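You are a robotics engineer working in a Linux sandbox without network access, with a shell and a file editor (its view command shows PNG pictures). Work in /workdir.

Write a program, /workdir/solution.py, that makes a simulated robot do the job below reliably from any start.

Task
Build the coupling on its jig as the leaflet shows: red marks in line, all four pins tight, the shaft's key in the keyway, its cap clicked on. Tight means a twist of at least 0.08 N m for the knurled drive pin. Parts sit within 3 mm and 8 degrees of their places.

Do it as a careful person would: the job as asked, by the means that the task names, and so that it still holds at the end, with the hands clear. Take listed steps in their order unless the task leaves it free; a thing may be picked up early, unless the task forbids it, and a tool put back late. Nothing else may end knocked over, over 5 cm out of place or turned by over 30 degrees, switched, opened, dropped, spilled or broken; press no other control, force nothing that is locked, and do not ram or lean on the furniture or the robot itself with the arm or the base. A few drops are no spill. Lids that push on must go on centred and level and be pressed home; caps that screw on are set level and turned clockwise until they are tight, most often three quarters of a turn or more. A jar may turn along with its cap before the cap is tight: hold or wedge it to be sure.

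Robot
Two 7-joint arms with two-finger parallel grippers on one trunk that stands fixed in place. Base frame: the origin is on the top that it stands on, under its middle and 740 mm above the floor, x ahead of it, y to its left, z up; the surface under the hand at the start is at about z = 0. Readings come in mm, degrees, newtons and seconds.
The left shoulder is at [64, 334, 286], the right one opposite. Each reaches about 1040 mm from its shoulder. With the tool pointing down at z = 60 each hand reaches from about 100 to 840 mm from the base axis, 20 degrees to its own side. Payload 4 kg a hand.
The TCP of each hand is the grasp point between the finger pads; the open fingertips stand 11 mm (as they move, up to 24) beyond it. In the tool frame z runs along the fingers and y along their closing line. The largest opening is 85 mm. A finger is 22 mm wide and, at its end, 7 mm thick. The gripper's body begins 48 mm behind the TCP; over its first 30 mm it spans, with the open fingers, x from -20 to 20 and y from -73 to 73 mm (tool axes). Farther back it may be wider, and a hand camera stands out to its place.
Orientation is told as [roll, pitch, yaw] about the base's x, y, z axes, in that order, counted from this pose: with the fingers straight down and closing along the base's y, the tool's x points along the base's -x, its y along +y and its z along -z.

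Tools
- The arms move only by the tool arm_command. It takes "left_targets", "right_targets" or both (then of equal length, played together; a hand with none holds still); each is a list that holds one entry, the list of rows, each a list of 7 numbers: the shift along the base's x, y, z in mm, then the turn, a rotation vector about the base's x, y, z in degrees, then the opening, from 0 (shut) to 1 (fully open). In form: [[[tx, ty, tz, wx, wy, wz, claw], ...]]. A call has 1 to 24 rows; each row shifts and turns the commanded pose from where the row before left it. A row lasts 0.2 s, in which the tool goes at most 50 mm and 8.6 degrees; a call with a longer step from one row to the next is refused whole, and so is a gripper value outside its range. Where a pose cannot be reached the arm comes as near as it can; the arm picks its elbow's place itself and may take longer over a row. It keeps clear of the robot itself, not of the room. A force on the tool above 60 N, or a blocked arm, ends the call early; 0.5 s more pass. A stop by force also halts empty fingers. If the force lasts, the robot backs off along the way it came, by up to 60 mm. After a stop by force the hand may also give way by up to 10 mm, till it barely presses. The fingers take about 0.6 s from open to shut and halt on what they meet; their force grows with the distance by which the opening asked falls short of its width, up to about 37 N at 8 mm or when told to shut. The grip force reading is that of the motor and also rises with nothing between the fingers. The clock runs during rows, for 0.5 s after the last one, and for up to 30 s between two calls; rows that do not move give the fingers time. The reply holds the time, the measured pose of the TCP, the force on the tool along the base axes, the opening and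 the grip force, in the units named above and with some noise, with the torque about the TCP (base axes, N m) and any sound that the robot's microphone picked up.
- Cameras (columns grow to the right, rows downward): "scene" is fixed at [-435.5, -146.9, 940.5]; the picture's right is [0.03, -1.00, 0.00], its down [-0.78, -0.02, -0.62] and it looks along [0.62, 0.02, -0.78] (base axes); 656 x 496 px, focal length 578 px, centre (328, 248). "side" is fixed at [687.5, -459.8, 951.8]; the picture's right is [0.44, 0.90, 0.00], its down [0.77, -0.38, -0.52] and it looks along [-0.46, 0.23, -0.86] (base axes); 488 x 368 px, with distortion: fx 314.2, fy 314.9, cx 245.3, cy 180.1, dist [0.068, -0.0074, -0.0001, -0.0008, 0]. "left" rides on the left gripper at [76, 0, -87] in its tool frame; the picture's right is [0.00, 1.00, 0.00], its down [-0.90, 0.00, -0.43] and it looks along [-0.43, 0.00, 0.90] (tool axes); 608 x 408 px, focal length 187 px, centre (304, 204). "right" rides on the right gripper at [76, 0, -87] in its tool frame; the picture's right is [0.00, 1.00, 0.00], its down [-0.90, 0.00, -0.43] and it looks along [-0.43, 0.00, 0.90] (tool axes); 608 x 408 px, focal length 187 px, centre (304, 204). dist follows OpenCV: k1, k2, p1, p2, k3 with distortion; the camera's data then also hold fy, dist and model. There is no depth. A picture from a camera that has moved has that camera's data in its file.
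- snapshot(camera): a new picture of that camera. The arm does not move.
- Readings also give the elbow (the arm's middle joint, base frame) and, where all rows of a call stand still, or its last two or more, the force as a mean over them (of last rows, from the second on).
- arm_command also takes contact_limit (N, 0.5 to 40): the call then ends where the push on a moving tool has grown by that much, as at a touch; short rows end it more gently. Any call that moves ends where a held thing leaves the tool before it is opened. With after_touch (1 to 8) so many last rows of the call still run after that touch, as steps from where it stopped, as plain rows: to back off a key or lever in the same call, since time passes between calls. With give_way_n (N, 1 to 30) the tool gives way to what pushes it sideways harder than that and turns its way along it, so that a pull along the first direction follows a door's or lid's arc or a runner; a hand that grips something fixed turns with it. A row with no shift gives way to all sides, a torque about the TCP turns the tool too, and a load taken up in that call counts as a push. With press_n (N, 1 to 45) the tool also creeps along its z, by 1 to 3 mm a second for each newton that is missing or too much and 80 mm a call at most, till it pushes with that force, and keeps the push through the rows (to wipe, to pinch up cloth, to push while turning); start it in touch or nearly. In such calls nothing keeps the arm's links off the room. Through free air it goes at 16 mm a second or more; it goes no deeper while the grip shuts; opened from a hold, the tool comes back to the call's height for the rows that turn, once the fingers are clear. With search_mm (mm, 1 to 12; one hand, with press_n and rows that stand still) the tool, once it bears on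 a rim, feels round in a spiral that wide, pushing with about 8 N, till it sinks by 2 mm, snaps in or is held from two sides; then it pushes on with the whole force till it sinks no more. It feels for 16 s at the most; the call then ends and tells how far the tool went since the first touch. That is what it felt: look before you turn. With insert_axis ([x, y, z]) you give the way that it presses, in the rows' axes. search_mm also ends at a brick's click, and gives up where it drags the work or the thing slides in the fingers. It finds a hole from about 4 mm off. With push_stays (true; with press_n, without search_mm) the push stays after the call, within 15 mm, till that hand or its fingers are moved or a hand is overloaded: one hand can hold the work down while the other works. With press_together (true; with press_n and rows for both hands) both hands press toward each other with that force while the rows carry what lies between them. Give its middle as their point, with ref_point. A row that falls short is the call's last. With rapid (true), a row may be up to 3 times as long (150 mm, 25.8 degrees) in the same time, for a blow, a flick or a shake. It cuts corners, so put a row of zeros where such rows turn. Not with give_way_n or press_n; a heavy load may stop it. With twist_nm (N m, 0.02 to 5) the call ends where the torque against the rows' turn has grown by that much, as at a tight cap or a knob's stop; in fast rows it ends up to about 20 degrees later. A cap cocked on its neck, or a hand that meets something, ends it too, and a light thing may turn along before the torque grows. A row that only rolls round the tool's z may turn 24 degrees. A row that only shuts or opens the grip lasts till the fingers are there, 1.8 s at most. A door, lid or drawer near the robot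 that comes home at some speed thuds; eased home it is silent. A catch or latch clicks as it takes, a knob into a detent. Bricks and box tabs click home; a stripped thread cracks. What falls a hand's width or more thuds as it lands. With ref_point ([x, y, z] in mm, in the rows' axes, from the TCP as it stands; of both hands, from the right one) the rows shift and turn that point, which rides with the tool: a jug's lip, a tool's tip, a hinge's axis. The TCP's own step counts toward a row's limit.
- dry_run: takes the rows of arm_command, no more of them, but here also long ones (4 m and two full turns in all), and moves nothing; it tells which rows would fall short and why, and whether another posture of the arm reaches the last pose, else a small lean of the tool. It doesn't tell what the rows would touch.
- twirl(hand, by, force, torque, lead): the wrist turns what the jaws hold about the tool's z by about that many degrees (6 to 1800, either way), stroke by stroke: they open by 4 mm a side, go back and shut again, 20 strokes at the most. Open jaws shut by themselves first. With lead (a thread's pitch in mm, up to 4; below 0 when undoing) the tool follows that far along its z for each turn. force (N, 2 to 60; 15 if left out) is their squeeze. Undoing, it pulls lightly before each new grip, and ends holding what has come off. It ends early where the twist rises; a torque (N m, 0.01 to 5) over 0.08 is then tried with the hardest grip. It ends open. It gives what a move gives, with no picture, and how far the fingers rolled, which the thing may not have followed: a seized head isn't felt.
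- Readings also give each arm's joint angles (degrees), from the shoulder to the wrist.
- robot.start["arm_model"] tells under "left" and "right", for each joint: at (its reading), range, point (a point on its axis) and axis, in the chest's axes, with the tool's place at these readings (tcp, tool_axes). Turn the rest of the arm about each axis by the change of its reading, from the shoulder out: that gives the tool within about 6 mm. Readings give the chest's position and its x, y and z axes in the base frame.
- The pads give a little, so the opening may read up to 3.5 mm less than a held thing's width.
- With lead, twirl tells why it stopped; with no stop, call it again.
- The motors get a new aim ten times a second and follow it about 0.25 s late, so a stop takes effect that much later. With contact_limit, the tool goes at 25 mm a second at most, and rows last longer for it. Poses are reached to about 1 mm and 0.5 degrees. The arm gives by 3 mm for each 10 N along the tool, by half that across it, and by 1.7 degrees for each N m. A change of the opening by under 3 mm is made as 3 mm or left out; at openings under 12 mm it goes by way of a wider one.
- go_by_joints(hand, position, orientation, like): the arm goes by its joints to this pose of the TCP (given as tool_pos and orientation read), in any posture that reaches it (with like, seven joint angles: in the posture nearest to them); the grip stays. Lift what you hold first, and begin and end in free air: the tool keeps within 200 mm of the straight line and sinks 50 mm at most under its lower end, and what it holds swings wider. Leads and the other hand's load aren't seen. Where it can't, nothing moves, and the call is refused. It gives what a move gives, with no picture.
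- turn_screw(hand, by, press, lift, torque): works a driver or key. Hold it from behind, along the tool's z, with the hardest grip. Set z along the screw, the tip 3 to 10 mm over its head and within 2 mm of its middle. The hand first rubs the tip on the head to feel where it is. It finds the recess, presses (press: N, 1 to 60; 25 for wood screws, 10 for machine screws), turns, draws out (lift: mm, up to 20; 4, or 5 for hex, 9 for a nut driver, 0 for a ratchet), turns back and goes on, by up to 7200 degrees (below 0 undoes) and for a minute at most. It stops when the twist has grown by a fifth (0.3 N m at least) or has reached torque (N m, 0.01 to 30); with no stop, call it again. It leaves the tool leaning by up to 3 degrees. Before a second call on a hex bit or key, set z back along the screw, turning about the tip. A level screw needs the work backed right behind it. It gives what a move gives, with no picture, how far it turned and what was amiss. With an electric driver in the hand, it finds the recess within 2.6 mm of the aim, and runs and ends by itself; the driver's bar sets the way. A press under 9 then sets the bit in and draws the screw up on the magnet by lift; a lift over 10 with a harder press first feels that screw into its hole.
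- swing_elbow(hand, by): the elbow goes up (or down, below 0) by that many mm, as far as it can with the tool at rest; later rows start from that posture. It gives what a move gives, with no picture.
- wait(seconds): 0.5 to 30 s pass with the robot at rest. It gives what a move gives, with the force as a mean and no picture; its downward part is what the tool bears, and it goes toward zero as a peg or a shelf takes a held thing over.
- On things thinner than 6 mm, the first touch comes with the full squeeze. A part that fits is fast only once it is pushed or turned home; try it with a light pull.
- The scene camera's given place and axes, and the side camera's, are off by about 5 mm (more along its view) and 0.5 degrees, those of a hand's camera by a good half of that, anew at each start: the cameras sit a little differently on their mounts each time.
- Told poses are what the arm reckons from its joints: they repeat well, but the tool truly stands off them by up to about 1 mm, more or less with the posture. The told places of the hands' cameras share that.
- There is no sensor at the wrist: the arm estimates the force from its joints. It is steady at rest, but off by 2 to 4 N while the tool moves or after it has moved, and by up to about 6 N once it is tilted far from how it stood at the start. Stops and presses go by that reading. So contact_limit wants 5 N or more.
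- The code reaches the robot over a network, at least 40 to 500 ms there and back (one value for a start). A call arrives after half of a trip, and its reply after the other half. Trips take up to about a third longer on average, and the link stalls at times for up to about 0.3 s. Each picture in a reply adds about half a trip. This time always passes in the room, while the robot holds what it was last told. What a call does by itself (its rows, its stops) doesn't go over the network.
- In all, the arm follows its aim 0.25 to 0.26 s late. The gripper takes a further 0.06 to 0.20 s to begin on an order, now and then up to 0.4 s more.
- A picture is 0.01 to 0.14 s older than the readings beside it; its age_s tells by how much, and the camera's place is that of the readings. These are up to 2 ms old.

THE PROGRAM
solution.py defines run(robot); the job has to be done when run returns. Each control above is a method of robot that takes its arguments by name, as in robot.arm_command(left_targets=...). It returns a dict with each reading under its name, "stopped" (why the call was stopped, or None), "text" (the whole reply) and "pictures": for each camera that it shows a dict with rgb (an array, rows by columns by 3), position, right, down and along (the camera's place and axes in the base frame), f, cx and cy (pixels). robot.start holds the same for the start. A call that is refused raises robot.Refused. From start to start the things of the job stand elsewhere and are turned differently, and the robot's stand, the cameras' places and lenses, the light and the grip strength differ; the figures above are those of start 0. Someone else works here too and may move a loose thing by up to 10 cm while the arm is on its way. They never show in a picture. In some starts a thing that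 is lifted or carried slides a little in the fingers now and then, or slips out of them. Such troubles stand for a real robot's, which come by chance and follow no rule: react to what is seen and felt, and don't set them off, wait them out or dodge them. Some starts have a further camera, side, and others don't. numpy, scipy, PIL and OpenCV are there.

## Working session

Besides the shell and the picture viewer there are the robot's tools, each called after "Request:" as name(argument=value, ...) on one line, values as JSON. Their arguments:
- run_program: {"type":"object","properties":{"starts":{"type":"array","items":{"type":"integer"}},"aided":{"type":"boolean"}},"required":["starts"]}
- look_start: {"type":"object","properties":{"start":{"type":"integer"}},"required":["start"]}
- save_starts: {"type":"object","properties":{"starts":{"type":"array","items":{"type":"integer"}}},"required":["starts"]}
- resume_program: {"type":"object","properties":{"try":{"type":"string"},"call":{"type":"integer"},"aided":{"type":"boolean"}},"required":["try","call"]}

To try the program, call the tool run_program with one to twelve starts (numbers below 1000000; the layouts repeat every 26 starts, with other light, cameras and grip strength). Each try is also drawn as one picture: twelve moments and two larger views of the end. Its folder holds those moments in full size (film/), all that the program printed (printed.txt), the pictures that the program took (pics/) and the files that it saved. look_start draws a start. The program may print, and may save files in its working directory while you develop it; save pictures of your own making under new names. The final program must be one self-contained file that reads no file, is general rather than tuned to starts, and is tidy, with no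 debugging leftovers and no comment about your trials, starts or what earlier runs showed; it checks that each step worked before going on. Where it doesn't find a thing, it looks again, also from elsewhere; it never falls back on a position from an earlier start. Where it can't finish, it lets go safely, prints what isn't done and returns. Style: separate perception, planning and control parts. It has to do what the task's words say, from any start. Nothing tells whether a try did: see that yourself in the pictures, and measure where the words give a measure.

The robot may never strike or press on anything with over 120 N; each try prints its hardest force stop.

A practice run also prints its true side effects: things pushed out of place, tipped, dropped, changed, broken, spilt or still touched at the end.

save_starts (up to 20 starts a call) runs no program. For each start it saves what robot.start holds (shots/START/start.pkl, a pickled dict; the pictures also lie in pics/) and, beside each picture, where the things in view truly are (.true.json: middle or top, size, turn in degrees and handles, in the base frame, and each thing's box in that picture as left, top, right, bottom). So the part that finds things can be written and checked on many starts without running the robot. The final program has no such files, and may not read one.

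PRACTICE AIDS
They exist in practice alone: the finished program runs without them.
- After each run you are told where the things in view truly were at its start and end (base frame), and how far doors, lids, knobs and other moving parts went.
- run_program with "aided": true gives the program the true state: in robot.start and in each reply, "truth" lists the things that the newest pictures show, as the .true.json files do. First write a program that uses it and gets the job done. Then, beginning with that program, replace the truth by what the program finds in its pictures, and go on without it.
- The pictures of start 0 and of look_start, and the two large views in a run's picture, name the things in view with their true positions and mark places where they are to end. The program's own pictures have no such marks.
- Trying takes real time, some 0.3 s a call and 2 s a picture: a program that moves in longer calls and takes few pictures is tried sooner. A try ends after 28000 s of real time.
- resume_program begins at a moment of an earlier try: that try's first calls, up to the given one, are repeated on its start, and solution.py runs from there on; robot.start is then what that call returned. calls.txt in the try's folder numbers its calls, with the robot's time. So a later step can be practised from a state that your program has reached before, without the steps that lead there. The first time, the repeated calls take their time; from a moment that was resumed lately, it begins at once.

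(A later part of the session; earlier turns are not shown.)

```bash
cd /workdir && wc -l src/*.py solution.py && ls runs | tail -15 && cat src/00_doc.py src/10_geometry.py src/20_things.py
```

```text
     6 src/00_doc.py
    93 src/10_geometry.py
   161 src/20_things.py
   212 src/30_vision.py
   143 src/35_edges.py
   137 src/36_parts.py
   178 src/37_strays.py
   188 src/40_arm.py
   205 src/50_plan.py
   130 src/52_path.py
   254 src/55_grasp.py
   128 src/60_control.py
   234 src/70_look.py
   300 src/80_job.py
  2369 solution.py
  4738 total
030_start43
030_start46
030_start48
031_start52
031_start54
031_start58
031_start63
031_start66
031_start73
032_start53
032_start55
032_start57
032_start60
032_start62
032_start65
"""Builds the pin and bush coupling on its jig, following the leaflet.

The cameras find the jig and the loose parts. One arm at a time then looks at a part closely, picks it up, carries it
low over the bench and feels it into its seat. A part that has moved, slipped or fallen over is searched for, set
right on the bench and fitted afresh.
"""
from contextlib import suppress
from dataclasses import dataclass, field

import cv2
import numpy as np
from scipy.ndimage import gaussian_filter1d, map_coordinates
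from scipy.optimize import least_squares
from scipy.sparse.csgraph import dijkstra
from scipy.spatial.transform import Rotation

# ======================================================================================
# Geometry helpers (mm and degrees; a pose is a 4 x 4 matrix)
# ======================================================================================

UP = np.array([0.0, 0.0, 1.0])
TOOL_DOWN = np.diag([-1.0, 1.0, -1.0])
SIDES = ("left", "right")


def other_side(side):
    return SIDES[side == SIDES[0]]


def unit(v):
    v = np.asarray(v, float)
    return v / np.maximum(np.linalg.norm(v, axis=-1, keepdims=True), 1e-9)


def wrap(angle):
    return (angle + 180.0) % 360.0 - 180.0


def direction(azimuth):
    a = np.radians(azimuth)
    return np.stack([np.cos(a), np.sin(a), np.zeros_like(a)], -1)


def azimuth_of(v):
    return np.degrees(np.arctan2(v[..., 1], v[..., 0]))


def spin(axis, angle):
    """Rotation matrices about the coordinate axis with that index."""
    a = np.radians(np.asarray(angle, float))
    i, j = (axis + 1) % 3, (axis + 2) % 3
    m = np.zeros(a.shape + (3, 3))
    m[..., axis, axis] = 1.0
    m[..., i, i] = m[..., j, j] = np.cos(a)
    m[..., j, i] = np.sin(a)
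    m[..., i, j] = -np.sin(a)
    return m


def make_pose(position=(0, 0, 0), axes=np.eye(3)):
    position = np.asarray(position, float)
    pose = np.zeros(np.broadcast_shapes(position.shape[:-1], axes.shape[:-2]) + (4, 4))
    pose[..., :3, :3], pose[..., :3, 3], pose[..., 3, 3] = axes, position, 1.0
    return pose


def upright(position, yaw=0.0):
    return make_pose(position, spin(2, yaw))


def tool_pose(position, heading, lean=0.0):
    """Jaws level, the hand camera toward the heading, the fingers leaning that way too."""
    return make_pose(position, spin(2, np.asarray(heading) + 180.0) @ spin(1, lean) @ TOOL_DOWN)


def shifted(pose, shift):
    return make_pose(pose[..., :3, 3] + shift, pose[..., :3, :3])


def backed_off(pose, distance):
    return shifted(pose, -distance * pose[..., :3, 2])


def apply(pose, points):
    """Points (n x 3) in the frame of each pose, told in the frame that the poses are in."""
    return np.asarray(points, float) @ np.swapaxes(pose[..., :3, :3], -1, -2) + pose[..., None, :3, 3]


def turn_between(start, end):
    return Rotation.from_matrix(end[:3, :3] @ start[:3, :3].T).as_rotvec(degrees=True)


def circle(radius, z=0.0, count=24, centre=(0.0, 0.0)):
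    return radius * direction(np.arange(count) * 360.0 / count) + [centre[0], centre[1], z]


def grid(*axes):
    return np.stack(np.meshgrid(*axes, indexing="ij"), -1).reshape(-1, len(axes)).astype(float)


# ======================================================================================
# The work station and the parts
# ======================================================================================

# The jig's frame: origin on the bench under the fixed flange, x toward its red mark.
JIG_TOP = 62.3
FLANGE_RADIUS = 60.0
FLANGE_PLATE = 12.0
HUB_RADIUS = 20.5
HOLES = 44.0 * direction(np.array([45.0, 135.0, 225.0, 315.0]))
JIG_PLATE = (0.0, 0.0, 124.0, 156.0, 10.0)  # middle x and y, then the size along x, y and z
RACKS = ((55.0, 210.0, 36.0, 176.0, 26.0), (55.0, -200.0, 46.0, 120.0, 14.0))
LEAFLET = (420.0, 193.0, 265.0)  # width, depth of its foot and height; its frame has x toward the reader
LEAFLET_LEAN = 30.0

# Room is left for boxes along the back wall, from so far to each side of the jig.
STOCK_ASIDE, STOCK_DEPTH, STOCK_HEIGHT = 370.0, 240.0, 135.0


@dataclass(frozen=True)
class Kind:
    """A turned part. Its frame has z along its axis from the end that goes in first, x toward its key or mark."""
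    name: str
    count: int
    profile: tuple  # cylinders as (radius, from z, to z)
    colours: tuple  # one for each cylinder
    mouths: tuple = ()  # the rims of its holes as (radius, z, x, y)
    looks: tuple = ()  # its profile as pictures show it, where polished metal mirrors the bench
    bevel: float = 0.0  # how much smaller its rims look
    chamfer: float = 0.0  # how far from its ends they lie
    grip_depth: float = 0.0  # how far the fingertips reach over it when it is taken from above
    keyed: bool = False
    reversible: bool = False

    @property
    def length(self):
        return self.profile[-1][2]

    @property
    def radius(self):
        return max(radius for radius, _, _ in self.profile)

    def radius_at(self, z):
        return max(radius for radius, z0, z1 in self.profile if z0 <= np.clip(z, 0.0, self.length) <= z1)


def bolt_circle(radius, z):
    return tuple((radius, z, x, y) for x, y, _ in HOLES)


JIG = Kind("jig", 1, ((FLANGE_RADIUS, JIG_TOP - 0.5, JIG_TOP),), ("pale",),
           (*bolt_circle(11.6, JIG_TOP), (10.4, JIG_TOP, 0, 0)))
BUSH = Kind("bush", 4, ((11.0, 0.0, 24.0),), ("orange",), ((5.35, 0.0, 0, 0), (5.35, 24.0, 0, 0)),
            bevel=0.2, chamfer=0.6, grip_depth=10.0, reversible=True)
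SPIGOT = Kind("spigot", 1, ((10.0, 0.0, 34.0),), ("pale",), bevel=0.2, chamfer=0.8, grip_depth=15.0, reversible=True)
SPACER = Kind("spacer", 1, ((21.0, 0.0, 10.0),), ("orange",), ((10.5, 0.0, 0, 0), (10.5, 10.0, 0, 0)),
              bevel=0.4, grip_depth=8.0, reversible=True)
FLANGE = Kind("flange", 1, ((FLANGE_RADIUS, 0.0, FLANGE_PLATE), (HUB_RADIUS, FLANGE_PLATE, 30.0)), ("pale", "pale"),
              (*bolt_circle(6.3, FLANGE_PLATE), (10.1, 30.0, 0, 0)), grip_depth=15.0, keyed=True)
PIN = Kind("pin", 4, ((5.0, 0.0, 24.0), (6.0, 24.0, 36.0), (8.5, 36.0, 60.0)), ("pale", "pale", "dark"),
           looks=((4.2, 1.0, 23.5), (5.5, 23.5, 35.5), (8.5, 35.5, 59.5)), bevel=0.3, grip_depth=14.0)
SHAFT = Kind("shaft", 1, ((10.0, 0.0, 76.0),), ("pale",), bevel=0.2, chamfer=0.8, grip_depth=26.0, keyed=True)
CAP = Kind("cap", 1, ((12.5, 0.0, 18.0),), ("red",), ((10.0, 0.0, 0, 0),), chamfer=1.2, grip_depth=14.0)
KINDS = (FLANGE, SPACER, CAP, BUSH, PIN, SHAFT, SPIGOT)


@dataclass(eq=False)
class Part:
    kind: Kind
    pose: np.ndarray
    fitted: bool = False
    turned: float = 0.0  # how far it has been screwed in

    @property
    def middle(self):
        return self.point(self.kind.length / 2)

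    @property
    def tilt(self):
        return np.degrees(np.arccos(np.clip(self.pose[2, 2], -1.0, 1.0)))

    @property
    def lying(self):
        return 40.0 < self.tilt < 140.0

    @property
    def at_rest(self):
        """Whether it stands or lies the way that such parts are laid out."""
        return abs(self.tilt - 90.0) < 4.0 if self.kind is PIN else self.tilt < 6.0

    def point(self, along):
        return self.pose[:3, 3] + along * self.pose[:3, 2]

    def reversed(self):
        """The same body with its ends changed round."""
        return Part(self.kind, self.pose @ make_pose(self.kind.length * UP, spin(0, 180.0)))


@dataclass
class Station:
    """What is known of the bench."""
    jig: np.ndarray = None
    leaflet: np.ndarray = None
    wall: float = None
    parts: list = field(default_factory=list)
    lost: list = field(default_factory=list)  # parts to look for, as they were last seen
    surveyed: bool = False  # whether the loose parts are where they are listed

    def loose(self, kind=None):
        return [part for part in self.parts if not part.fitted and kind in (None, part.kind)]

    def fitted(self, kind=None):
        return [part for part in self.parts if part.fitted and kind in (None, part.kind)]

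    def free_places(self, kind):
        """The places on the jig, in its frame, that still wait for a part of this kind."""
        taken = [apply(np.linalg.inv(self.jig), [part.middle])[0] for part in self.fitted(kind)]
        return [place for place in (HOLES if kind.count > 1 else np.zeros((1, 3)))
                if all(np.linalg.norm((place - other)[:2]) > 15.0 for other in taken)]

    def coupling_top(self):
        """The point on the jig's axis that is as high as all that is fitted."""
        return self.jig[:3, 3] + max([JIG_TOP] + [part.point(part.kind.length)[2] for part in self.fitted()]) * UP


def lying_pose(kind, middle, heading, rise=0.0):
    """A part on its side whose axis points to the heading, rising by that angle; its x points up."""
    axes = spin(2, np.asarray(heading) + 180.0) @ spin(1, rise - 90.0)
    return make_pose(middle - kind.length / 2 * axes[..., 2], axes)


def resting_pose(kind, middle, yaw):
    """The usual pose of a loose part on the bench: a pin lies, the others stand."""
    return lying_pose(PIN, (*middle[:2], PIN.radius), yaw) if kind is PIN else upright((*middle[:2], 0.0), yaw)


@dataclass(frozen=True)
class Seat:
    """Where a part is to go."""
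    pose: np.ndarray
    entry: float = 0.0  # how far above that pose it meets the mouth of its hole
    short: float = 0.0  # how far above that pose the hand lets go of it
    freedom: float = 180.0  # how far it may be turned either way about the vertical
    on_bench: bool = False


# For each kind: the height of its foot over the fixed flange's top, then the seat's entry and short.
SEATS = {BUSH: (-16.0, 16.0, 4.0), SPIGOT: (-16.0, 16.0, 0.0), SPACER: (0.0, 18.0, 0.0), FLANGE: (10.0, 8.0, 0.0),
         PIN: (-12.3, 34.3, 5.0), SHAFT: (18.0, 22.0, 0.0), CAP: (78.7, 15.3, 1.2)}


def seat_on(jig, kind, place=(0.0, 0.0, 0.0)):
    height, entry, short = SEATS[kind]
    return Seat(jig @ upright(place + (JIG_TOP + height) * UP), entry, short, 0.0 if kind.keyed else 180.0)


def seated_pose(jig, kind, place):
    """Where a part comes to rest once it is let go; a pin stands on its thread until it is turned."""
    seat = seat_on(jig, kind, place)
    return shifted(seat.pose, seat.short * (kind is PIN) * UP)
```

```bash
cd /workdir && cat src/30_vision.py
```

```text
# ======================================================================================
# Perception
# ======================================================================================

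def ramp(values, zero, one):
    return np.clip((values - zero) / (one - zero), 0.0, 1.0)


def sample(image, pixels):
    pixels = np.asarray(pixels, np.float32)
    return cv2.remap(image, pixels[..., 0], pixels[..., 1], cv2.INTER_LINEAR, borderMode=cv2.BORDER_CONSTANT)


class View:
    """One picture with its camera, what the robot and the leaflet hide of it, and its colours by class."""

    FAR = 5000.0

    def __init__(self, name, picture, robot_spheres):
        self.name = name
        self.told = make_pose(picture["position"], unit([picture[k] for k in ("right", "down", "along")]).T)
        self.pose = self.told
        self.lens = np.array([[picture["f"], 0, picture["cx"] - 0.5],
                              [0, picture.get("fy", picture["f"]), picture["cy"] - 0.5], [0, 0, 1]])
        rgb = np.ascontiguousarray(picture["rgb"][..., :3])
        if "dist" in picture:
            rgb = cv2.undistort(rgb, self.lens, np.array(picture["dist"], float))
        self.rgb = cv2.GaussianBlur(rgb.astype(np.float32), (0, 0), 0.6)
        self.size = rgb.shape[1::-1]
        self.open_range = np.full(rgb.shape[:2], self.FAR, np.float32)  # how far each pixel sees before something hides it
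        self.hide_spheres(robot_spheres)
        self.classes = {name: np.uint8(255.0 * share + 0.5) for name, share in self._classify().items()}

    @property
    def visible(self):
        return self.open_range >= self.FAR

    def colour(self, name):
        """How far each pixel belongs to a colour class, from 0 to 1."""
        return self.classes[name] / np.float32(255.0)

    def project(self, points, pose=None):
        pose = self.pose if pose is None else pose
        local = (points - pose[:3, 3]) @ pose[:3, :3] @ self.lens.T
        return local[..., :2] / np.maximum(local[..., 2:], 1.0)

    def rays(self, stride):
        columns, rows = np.meshgrid(*[np.arange(0, n, stride) + (stride - 1) / 2 for n in self.size])
        pixels = np.stack([columns, rows, np.ones_like(rows)], -1)
        return unit(pixels @ np.linalg.inv(self.lens).T @ self.pose[:3, :3].T).astype(np.float32)

    def hide_spheres(self, spheres):
        toward = spheres[:, :3] - self.pose[:3, 3]
        distance = np.linalg.norm(toward, axis=1)
        radius = spheres[:, 3] + 2.0 + 0.008 * distance
        outside = distance > radius + 20.0
        edge = np.sqrt(1.0 - (radius[outside] / distance[outside]) ** 2)
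        hidden = self.rays(4) @ unit(toward[outside]).T.astype(np.float32) > edge
        self._hide(np.where(hidden, np.float32(distance - radius)[outside], np.float32(self.FAR)).min(-1, initial=self.FAR))

    def hide_block(self, block):
        slopes = self.rays(4) @ block.normals.T
        ranges = (block.offsets - block.normals @ self.pose[:3, 3]) / np.where(np.abs(slopes) < 1e-6, 1e-6, slopes)
        enter, leave = np.where(slopes < 0, ranges, 0.0).max(-1), np.where(slopes < 0, self.FAR, ranges).min(-1)
        self._hide(np.where(enter < leave, enter, self.FAR))

    def _hide(self, ranges):
        ranges = cv2.resize(np.float32(ranges), self.size, interpolation=cv2.INTER_NEAREST)
        self.open_range = np.minimum(self.open_range, cv2.erode(ranges, np.ones((3, 3))))

    def shows(self, points):
        """Whether points (n x 3 or m x n x 3) are in the picture with nothing known to hide them."""
        pixels = np.round(self.project(points))
        ranges = sample(self.open_range, pixels.reshape(-1, *pixels.shape[-2:])).reshape(pixels.shape[:-1])
        return ranges > np.linalg.norm(points - self.pose[:3, 3], axis=-1)

    def _classify(self):
        """Soft colour classes, taken relative to the blue bench so that the light drops out."""
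        log = np.log(self.rgb + 6.0)
        blue, light = log[..., 2] - log[..., 0], log.mean(-1)
        likely = (light > np.log(60.0)) & (log[..., 2] - log[..., 1] > 0.06) & self.visible
        if likely.sum() < 500:
            likely = np.ones_like(likely)
        level = np.percentile(blue[likely], 80)
        for _ in range(3):
            level = np.median(blue[likely & (np.abs(blue - level) < 0.07)])
        log = log - np.median(log[likely & (np.abs(blue - level) < 0.07)], axis=0)
        warm, red, light = log[..., 0] - log[..., 2], log[..., 0] - log[..., 1], log.mean(-1)
        bench = ramp(warm, 0.21, 0.11) * ramp(red, -0.22, -0.12) * ramp(light, -1.15, -0.85) * ramp(light, 0.6, 0.4)
        plain = (1.0 - bench) * ramp(warm, 0.85, 0.6)
        pure_red = ramp(red - 0.62 * warm, -0.03, 0.1)
        return {"bench": bench,
                "shade": ramp(light, 0.0, -1.0),
                "dark": plain * ramp(light, 0.0, -0.35),
                "pale": plain * ramp(light, -0.5, -0.15),
                "orange": ramp(warm, 0.6, 1.0) * (1.0 - pure_red),
                "red": ramp(red, 0.4, 0.7) * pure_red}


class TopView:
    """Several pictures fused into maps of a part of the bench, one for each height and colour."""

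    def __init__(self, views, centre, half_size, step):
        self.views, self.step = views, step
        self.count = (2 * np.asarray(half_size, float) / step * np.ones(2)).astype(int) + 1
        self.corner = np.asarray(centre[:2], float) - (self.count - 1) / 2 * step
        self.cells = np.dstack([*np.meshgrid(*[c + step * np.arange(n) for c, n in zip(self.corner, self.count)]),
                                np.zeros(self.count[::-1])])
        self.weights = [view.visible * cv2.resize(np.maximum(-view.rays(8)[..., 2], 0.0) ** 4, view.size)
                        for view in views]
        self.layers = {}

    def layer(self, height, colour):
        """How much each cell shows that colour ("not ..." turns it round); 0 where nothing sees it."""
        if (height, colour) not in self.layers:
            total, seen = 0.0, 1e-4
            for view, weight in zip(self.views, self.weights):
                shade = view.colour(colour.removeprefix("not "))
                shade = 1.0 - shade if colour.startswith("not ") else shade
                plane = np.array([[self.step, 0, 0], [0, self.step, 0], [*self.corner, height] - view.pose[:3, 3]])
                both = cv2.warpPerspective(np.dstack([shade * weight, weight]).astype(np.float32),
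                                           view.lens @ view.pose[:3, :3].T @ plane.T, tuple(self.count),
                                           flags=cv2.INTER_LINEAR | cv2.WARP_INVERSE_MAP)
                sharpness = (view.lens[0, 0] / max(view.pose[2, 3] - height, 60.0)) ** 2
                total, seen = total + sharpness * both[..., 0], seen + sharpness * both[..., 1]
            self.layers[height, colour] = (total / seen).astype(np.float32)
        return self.layers[height, colour]

    def match(self, pattern, yaws=(0.0,)):
        """Best score and yaw in each cell for a pattern: groups of (points, colour, weight)."""
        pad = int(max(np.linalg.norm(points[:, :2], axis=1).max() for points, _, _ in pattern) / self.step) + 2
        padded = {(z, colour): np.pad(self.layer(z, colour), pad)
                  for points, colour, _ in pattern for z in set(points[:, 2])}
        columns, rows = self.count
        best, best_yaw = np.zeros((rows, columns), np.float32), np.zeros((rows, columns))
        for yaw in yaws:
            score = np.ones((rows, columns), np.float32)
            for points, colour, weight in pattern:
                offsets = np.round((points @ spin(2, yaw).T)[:, :2] / self.step).astype(int) + pad
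                share = sum(padded[z, colour][j:j + rows, i:i + columns] for (i, j), z in zip(offsets, points[:, 2]))
                score *= (share / len(points)) ** weight
            best_yaw[score > best] = yaw
            best = np.maximum(best, score)
        return best, best_yaw

    def peak(self, score, yaw):
        """The best cell of a match, as (score, place, yaw)."""
        smooth = cv2.GaussianBlur(score, (0, 0), 1.0)
        index = np.unravel_index(np.argmax((smooth + score) * (score > 0)), score.shape)
        return float(score[index]), self.cells[index].copy(), float(yaw[index])


def search(views, pattern, centre, half_size, steps):
    """Coarse to fine search for one turnable thing; steps are (mm, degrees). Gives score and pose."""
    yaw, spread = 0.0, 180.0
    for step, yaw_step in steps:
        top = TopView(views, centre, half_size, step)
        score, centre, yaw = top.peak(*top.match(pattern, yaw + np.arange(-spread, spread, yaw_step)))
        half_size, spread = 3 * step + max(np.abs(p[:, :2]).max() for p, _, _ in pattern), 1.5 * yaw_step
    return score, upright(centre, yaw)


def box_top(box, inset):
    x, y, length, width, height = box
    return grid(x + np.array([-1, 1]) * (length / 2 - inset), y + np.linspace(-1, 1, 6) * (width / 2 - inset), [height])


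def box_surroundings(box, distance):
    x, y, length, width, _ = box
    ends = grid([x], y + np.array([-1, 1]) * (width / 2 + distance), [0])
    return np.vstack([ends, grid(x + np.array([-1, 1]) * (length / 2 + distance),
                                 y + np.linspace(-0.5, 0.5, 4) * width, [0])])


def find_jig(views):
    """The fixed flange on its dark plate between the two racks."""
    pattern = [(np.vstack([circle(53, JIG_TOP, 16), circle(23, JIG_TOP, 6)]), "pale", 1.0),
               (circle(72, JIG_TOP, 16), "not pale", 1.0),
               (box_top(JIG_PLATE, 8), "not bench", 0.5),
               (np.vstack([box_top(rack, 8) for rack in RACKS]), "dark", 1.0),
               (np.vstack([box_surroundings(box, 14) for box in (JIG_PLATE, *RACKS)]), "bench", 1.0)]
    return search(views, pattern, (300, 0), (650, 800), [(8, 4), (2, 1)])


def leaflet_face(across, rise):
    points = grid([0], across, rise)
    points[:, 0] = LEAFLET[1] / 2 - points[:, 2] * np.tan(np.radians(LEAFLET_LEAN))
    return points


def find_leaflet(views, jig):
    """The white card that leans back from the jig."""
    half, depth = LEAFLET[0] / 2, LEAFLET[1]
    across = np.linspace(8 - half, half - 8, 9)
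    pattern = [(leaflet_face(across, [8]), "pale", 1.0),
               (leaflet_face([8 - half, half - 8], [8, 40, 80, 130]), "pale", 1.0),
               (leaflet_face(across, [130, 250]), "pale", 0.5),
               (grid([depth / 2 + 10], across, [0]), "bench", 1.0),
               (leaflet_face([-10 - half, half + 10], [0, 8, 40]), "bench", 1.0)]
    return search(views, pattern, apply(jig, [(-280, 0, 0)])[0], 560, [(6, 3), (2, 1)])


def find_back_wall(views, jig):
    """How far behind the jig the bench ends."""
    top = TopView(views, apply(jig, [(-300, 0, 0)])[0], 800, 6)
    behind = -(top.cells - jig[:3, 3]) @ jig[:3, 0]
    beside = np.abs((top.cells - jig[:3, 3]) @ jig[:3, 1])
    cells = behind[(top.layer(0.0, "bench") > 0.4) & (beside < 600) & (behind > 0)]
    counts, edges = np.histogram(cells, np.arange(0, 900, 12))
    return float(edges[np.argmax(counts < 8)])
```

```bash
cd /workdir && cat src/35_edges.py src/36_parts.py
```

```text
def outline(kind, eye):
    """Points and tangents, in the thing's frame, of the rims and silhouettes that an eye sees of it."""
    points, tangents, profile = [], [], kind.looks or kind.profile
    rims = [(r - kind.bevel, z, 0, 0) for r, z0, z1 in profile for z in (z0 + kind.chamfer, z1 - kind.chamfer)]
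    for radius, z, x, y in rims + list(kind.mouths):
        count = int(np.clip(3 * radius, 20, 110))
        points.append(circle(radius, z, count, (x, y)))
        tangents.append(np.cross(UP, circle(1.0, 0.0, count)))
    distance = np.hypot(*eye[:2])
    for radius, z0, z1 in profile:
        if distance > radius + 1.0:
            aside = np.degrees(np.arccos(radius / distance)) * np.array([-1, 1])
            feet = (radius - kind.bevel / 2) * direction(azimuth_of(eye) + aside)
            seen_length = (z1 - z0) * distance / np.hypot(distance, eye[2] - (z0 + z1) / 2)
            heights = np.linspace(z0, z1, int(min(seen_length / 2.0, 9.0)) + 2)[1:-1]
            points.append((feet[:, None] + heights[:, None] * UP).reshape(-1, 3))
            tangents.append(np.broadcast_to(UP, points[-1].shape))
    points, tangents = np.vstack(points), np.vstack(tangents)
    rays = sight_lines(points, eye)
    seen = np.ones(len(points), bool)
    for radius, z0, z1 in profile:
        within = np.hypot(rays[..., 0], rays[..., 1]) < radius - kind.bevel - 0.1
        seen &= ~(within & (np.abs(rays[..., 2] - (z0 + z1) / 2) < (z1 - z0) / 2 - kind.chamfer - 0.05)).any(-1)
    return points[seen], tangents[seen]


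def sight_lines(points, eye):
    return points[:, None] + np.geomspace(0.4, 110.0, 30)[:, None] * unit(eye - points)[:, None]


class Edges:
    """The edges that a thing should show in one view, and where the picture has them."""

    def __init__(self, view, kind, pose, solids):
        self.view = view
        eye = view.pose[:3, 3]
        points, tangents = outline(kind, apply(np.linalg.inv(pose), [eye])[0])
        places = apply(pose, points)
        seen = view.shows(places)
        for solid in solids:
            seen &= (solid.gap(sight_lines(places, eye)[:, 16:]) > 0).all(-1)
        self.points = points[seen]
        along = view.project(apply(pose, self.points + 0.1 * tangents[seen])) - self.pixels(pose)
        self.normals = unit(along)[:, ::-1] * [1, -1]
        self.found, self.weights = self.pixels(pose), np.zeros(len(self.points))

    def pixels(self, pose, camera=None):
        return self.view.project(apply(pose, self.points), camera)

    def _contrast(self, pixels):
        ahead, behind = (cv2.remap(self.view.rgb, *np.moveaxis(np.float32(pixels + half * self.normals), -1, 0),
                                   cv2.INTER_CUBIC) for half in (0.5, -0.5))
        return np.linalg.norm(ahead - behind, axis=-1)

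    def strength(self, poses):
        """For each pose, how much contrast the picture has across the edges."""
        return np.tanh(self._contrast(self.pixels(poses)) / 30.0).sum(-1)

    def measure(self, pose, reach):
        """Finds the strongest edge within so many pixels of each point."""
        offsets = np.arange(-reach, reach + 0.01, 0.125)
        pixels = self.pixels(pose) + offsets[:, None, None] * self.normals
        contrast = self._contrast(pixels)
        best = contrast.argmax(0)
        self.found = pixels[best, np.arange(len(best))]
        self.weights = np.clip(contrast.max(0) / 30.0, 0.0, 1.0) * (best > 0) * (best < len(offsets) - 1)

    def misses(self, pose, camera=None):
        return ((self.pixels(pose, camera) - self.found) * self.normals).sum(-1) * self.weights


def slid(pose, moves, frame):
    """The pose shifted and turned by each move (x, y, yaw) in the xy plane of a frame."""
    moves = np.asarray(moves, float)
    return frame @ upright(moves * [1, 1, 0], moves[..., 2]) @ np.linalg.inv(frame) @ pose


def offset_pose(numbers):
    """The pose for a shift (mm) and a rotation vector (degrees)."""
    return make_pose(numbers[..., :3], Rotation.from_rotvec(numbers[..., 3:6], degrees=True).as_matrix())


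def edges_in(views, kind, pose, solids):
    return [edges for edges in (Edges(view, kind, pose, solids) for view in views) if len(edges.points) > 10]


def polish(views, kind, pose, solids, frame, freedoms, reaches=(2.0, 1.5, 1.25), stiffness=0.01):
    """Moves a thing by some of a frame's six freedoms until its edges lie on the nearest ones in the pictures.

    Gives the share of them that do, and the pose."""
    def moved(numbers):
        return frame @ offset_pose(numbers @ np.eye(6)[freedoms]) @ np.linalg.inv(frame) @ pose

    for reach in reaches:
        edges = edges_in(views, kind, pose, solids)
        if not edges:
            return 0.0, pose
        for e in edges:
            e.measure(pose, reach)
        pose = moved(least_squares(lambda n: np.concatenate([e.misses(moved(n)) for e in edges] + [stiffness * n]),
                                   np.zeros(len(freedoms)), loss="cauchy", f_scale=0.4, ftol=1e-4).x)
    return np.concatenate([(np.abs(e.misses(pose)) < 0.5) & (e.weights > 0.3) for e in edges]).mean(), pose


def fit_edges(views, kind, pose, solids, spread=4.0, turn=0.0, frame=None):
    """Searches a plane, the level one unless a frame is given, for the place where a thing's edges show."""
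    frame = upright(Part(kind, pose).middle) if frame is None else frame
    edges = edges_in(views, kind, pose, solids)
    if not edges:
        return 0.0, pose
    shifts = np.linspace(-spread, spread, 2 * int(spread) + 1)
    poses = slid(pose, grid(shifts, shifts, np.linspace(-turn, turn, 2 * int(turn / 2.5) + 1)), frame)
    pose = poses[np.argmax(sum(e.strength(poses) for e in edges))]
    return polish(views, kind, pose, solids, frame, [0, 1, 5] if turn else [0, 1])


CAMERA_DOUBT = np.array([0.02, 0.02, 0.02, 0.4, 0.4, 0.4])  # pixels of misfit for each mm and degree


def calibrate_camera(views, jig):
    """How a hand camera sits off its told place, from views of the jig. Gives that, the jig and the misfit."""
    pivot = upright(jig[:3, 3])
    poses = [fit_edges([view], JIG, jig, [], 18.0, 3.0)[1] for view in views]
    numbers = np.zeros(9)
    for reach in (1.5, 2.0, 1.5):
        edges = [Edges(view, JIG, pose, []) for view, pose in zip(views, poses)]
        edges = [(e, pose) for e, pose in zip(edges, poses) if len(e.points) > 10]
        for e, pose in edges:
            e.measure(pose, reach)

        def misses(n):
            return np.concatenate([e.misses(slid(jig, n[6:], pivot), e.view.told @ offset_pose(n)) for e, _ in edges]
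                                  + [np.tile(n[:6] * CAMERA_DOUBT, 100)])

        for scale in (3.0, 0.4):
            numbers = least_squares(misses, numbers, loss="cauchy", f_scale=scale).x
        poses = [slid(jig, numbers[6:], pivot)] * len(views)
        for view in views:
            view.pose = view.told @ offset_pose(numbers)
    matched = (np.abs(misses(numbers)[:-600]) < 0.6) & (np.concatenate([e.weights for e, _ in edges]) > 0.3)
    return offset_pose(numbers), poses[0], matched.mean()


def part_pattern(kind):
    """What a loose part looks like from above, about its middle; x points to its mark or along a pin to its head."""
    top = kind.length
    if kind is PIN:
        return [(grid([10, 15, 20, 26], [-4.5, 0, 4.5], [10]), "dark", 1.0),
                (grid([-26, -21, -16, -11], [0], [12]), "pale", 1.0),
                (np.vstack([grid([10, 18, 26], [-15, 15], [5]), grid([37], [-4, 4], [5])]), "bench", 1.0),
                (np.vstack([grid([-24, -16, -8], [-11, 11], [9]), [(-38, 0, 9)]]), "not pale", 1.0)]
    around = (circle(kind.radius + 9, 4, 16), "bench", 0.5)
    if kind is FLANGE:
        return [(np.vstack([circle(55, 12, 20), circle(31, 12, 10)]), "pale", 1.0), (circle(68, 6, 20), "bench", 1.0),
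                (grid([36, 42, 48, 54], [0], [12]), "red", 0.3)]
    colour, radii = kind.colours[0], {BUSH: [8.5], SPACER: [14, 18], CAP: [4, 9]}.get(kind, [2, 7])
    return [(np.vstack([circle(r, top, 12) for r in radii]), colour, 1.5),
            (circle(kind.radius + 5, top, 16), "not " + colour, 1.5), around]


def open_bench(station, points, boxes, margin):
    """Whether points lie clear of the jig's flange, of these boxes and of the stock at the wall."""
    x, y, _ = np.moveaxis((points - station.jig[:3, 3]) @ station.jig[:3, :3], -1, 0)
    free = (np.hypot(x, y) > FLANGE_RADIUS) & (x > STOCK_DEPTH - 80 - station.wall)
    for box_x, box_y, length, width, _ in boxes:
        free &= (np.abs(x - box_x) > length / 2 + margin) | (np.abs(y - box_y) > width / 2 + margin)
    return free


def in_the_open(station, part):
    """Whether nothing but the bench is under a part."""
    axis = np.array([part.point(z) for z in np.linspace(0.0, part.kind.length, 5)])
    return open_bench(station, axis, (JIG_PLATE, *RACKS), 0.0).all()


def find_parts(views, station, centre, half_size, step, kinds, least):
    """The loose parts that the views show in a part of the bench, as (score, part), the surest first."""
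    top = TopView(views, centre, half_size, step)
    free, found = open_bench(station, top.cells, RACKS, 0.0), []
    for kind in kinds:
        score, yaw = top.match(part_pattern(kind), np.arange(0, 360, 7.5) if kind in (PIN, FLANGE) else [0.0])
        score *= free
        for _ in range(kind.count + 3):
            value, place, turn = top.peak(score, yaw)
            if value > least:
                found.append((value, Part(kind, resting_pose(kind, place, turn))))
            score[np.linalg.norm(top.cells - place, axis=-1) < 1.5 * kind.radius + 4] = 0
    kept = []
    for value, part in sorted(found, key=lambda pair: -pair[0]):
        if not any(overlap(part, other) for _, other in kept):
            kept.append((value, part))
    return kept


def overlap(part, other):
    a, b = (np.array([p.point(z)[:2] for z in np.linspace(6, p.kind.length - 6, 6)]) for p in (part, other))
    return np.linalg.norm(a[:, None] - b, axis=-1).min() < 0.7 * (part.kind.radius + other.kind.radius)


def best_views(views, point, count):
    """The views that show a point largest."""
    def size(view):
        toward = point - view.pose[:3, 3]
        return view.shows(point + circle(8.0, 0.0, 6)).all() * view.lens[0, 0] * -toward[2] / (toward @ toward)

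    return [view for view in sorted(views, key=size, reverse=True)[:count] if size(view) > 0]


def refine_part(views, part, solids):
    """Sets a loose part's place and turn on the level by its edges; gives the share of them that the views bear out."""
    turn = 5.0 if part.kind is FLANGE or part.lying else 0.0
    share, part.pose = fit_edges(views, part.kind, part.pose, solids, 4.0, turn)
    return share


def turn_to_mark(views, flange):
    """Turns the flange's pose to its red mark; gives how plainly that shows."""
    turns = flange.pose @ upright((0, 0, 0), np.arange(0.0, 360.0, 1.0))
    marks = apply(turns, grid([36, 42, 48, 54], [-1.5, 1.5], [FLANGE_PLATE]))
    red = sum(sample(view.colour("red"), view.project(marks)).mean(-1) for view in views) / len(views)
    flange.pose = turns[np.argmax(red)]
    return red.max()


def key_at_foot(views, shaft, solids):
    """Looks for the shaft's black key at its foot. Gives how plainly it shows, and the pose turned to it."""
    heights = np.arange(5.0, 24.0, 3.0)
    key = np.vstack([grid([12.2], [-1.5, 0.0, 1.5], heights), grid([10.8], [-1.8, 1.8], heights)])
    beside = np.array([10.3 * direction(a) + z * UP for a in (-42.0, -32.0, 32.0, 42.0) for z in heights])
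    turns = np.arange(0.0, 360.0, 1.0)
    poses = shaft @ upright((0, 0, 0), turns)
    middles = apply(poses, [(12.0, 0.0, 14.0)])[:, 0]
    total, weight = np.zeros(len(turns)), np.zeros(len(turns))
    for view in views:
        eye = view.pose[:3, 3]
        toward = apply(np.linalg.inv(poses), [eye])[:, 0] - 14.0 * UP
        facing = ramp(unit(toward[:, :2])[:, 0], 0.35, 0.7) * ramp(np.hypot(*unit(toward[0])[:2]), 0.15, 0.4)
        facing *= view.shows(middles) * (least_gap(solids, sight_lines(middles, eye)[:, 16:], np.zeros(14)) > 0)
        inside, outside = (sample(view.colour("shade"), view.project(apply(poses, p))).mean(-1) for p in (key, beside))
        total, weight = total + facing * (inside - outside), weight + facing
    score = total / (weight + 0.15)
    best = np.argmax(score)
    near = np.arange(best - 20, best + 21)
    crest = np.maximum(score[near % 360] - 0.6 * score[best], 0.0) + 1e-9
    return score[best], shaft @ upright((0, 0, 0), np.average(near, weights=crest))


def turn_to_key(views, shaft, solids):
    """Turns the shaft's pose to its key, at whichever end that is; tells whether the views show it."""
    ends = [key_at_foot(views, end.pose, solids) for end in (shaft, shaft.reversed())]
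    plainness, pose = max(ends, key=lambda pair: pair[0])
    if plainness > 0.35:
        shaft.pose = pose
    return plainness > 0.35


def key_step(views, shaft):
    """How much a lying shaft's looks change where its key would end; a key on the bench shows only as a thin strip."""
    steps = []
    for view in views:
        across = unit(np.cross(shaft.pose[:3, 2], view.pose[:3, 3] - shaft.middle))
        along = np.array([shaft.point(z) for z in (*np.linspace(20.0, 30.0, 8), *np.linspace(34.0, 42.0, 8))])
        strip = along[:, None] + np.arange(-16.0, 16.1, 0.5)[:, None] * across
        keyed, plain = sample(np.log(view.rgb + 6.0), view.project(strip)).reshape(2, 8, -1, 3).mean(1)
        change = keyed - plain - gaussian_filter1d(keyed - plain, 3.0, axis=0)
        steps.append(np.sort(np.linalg.norm(change, axis=-1) * view.shows(strip).all(0))[-4:].mean())
    return np.linalg.norm(steps)


def list_parts(views, station):
    """The likeliest loose parts on the whole bench, as many of each kind as the coupling takes."""
    rated = []
    for score, part in find_parts(views, station, station.jig[:3, 3], 680, 2.0, KINDS, 0.25):
        share = refine_part(best_views(views, part.middle, 3), part, [])
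        if share > 0.25 and score * share > 0.1:
            rated.append((score * share, part))
    rated.sort(key=lambda pair: -pair[0])
    return [part for kind in KINDS for part in [p for _, p in rated if p.kind is kind][:kind.count]]
```

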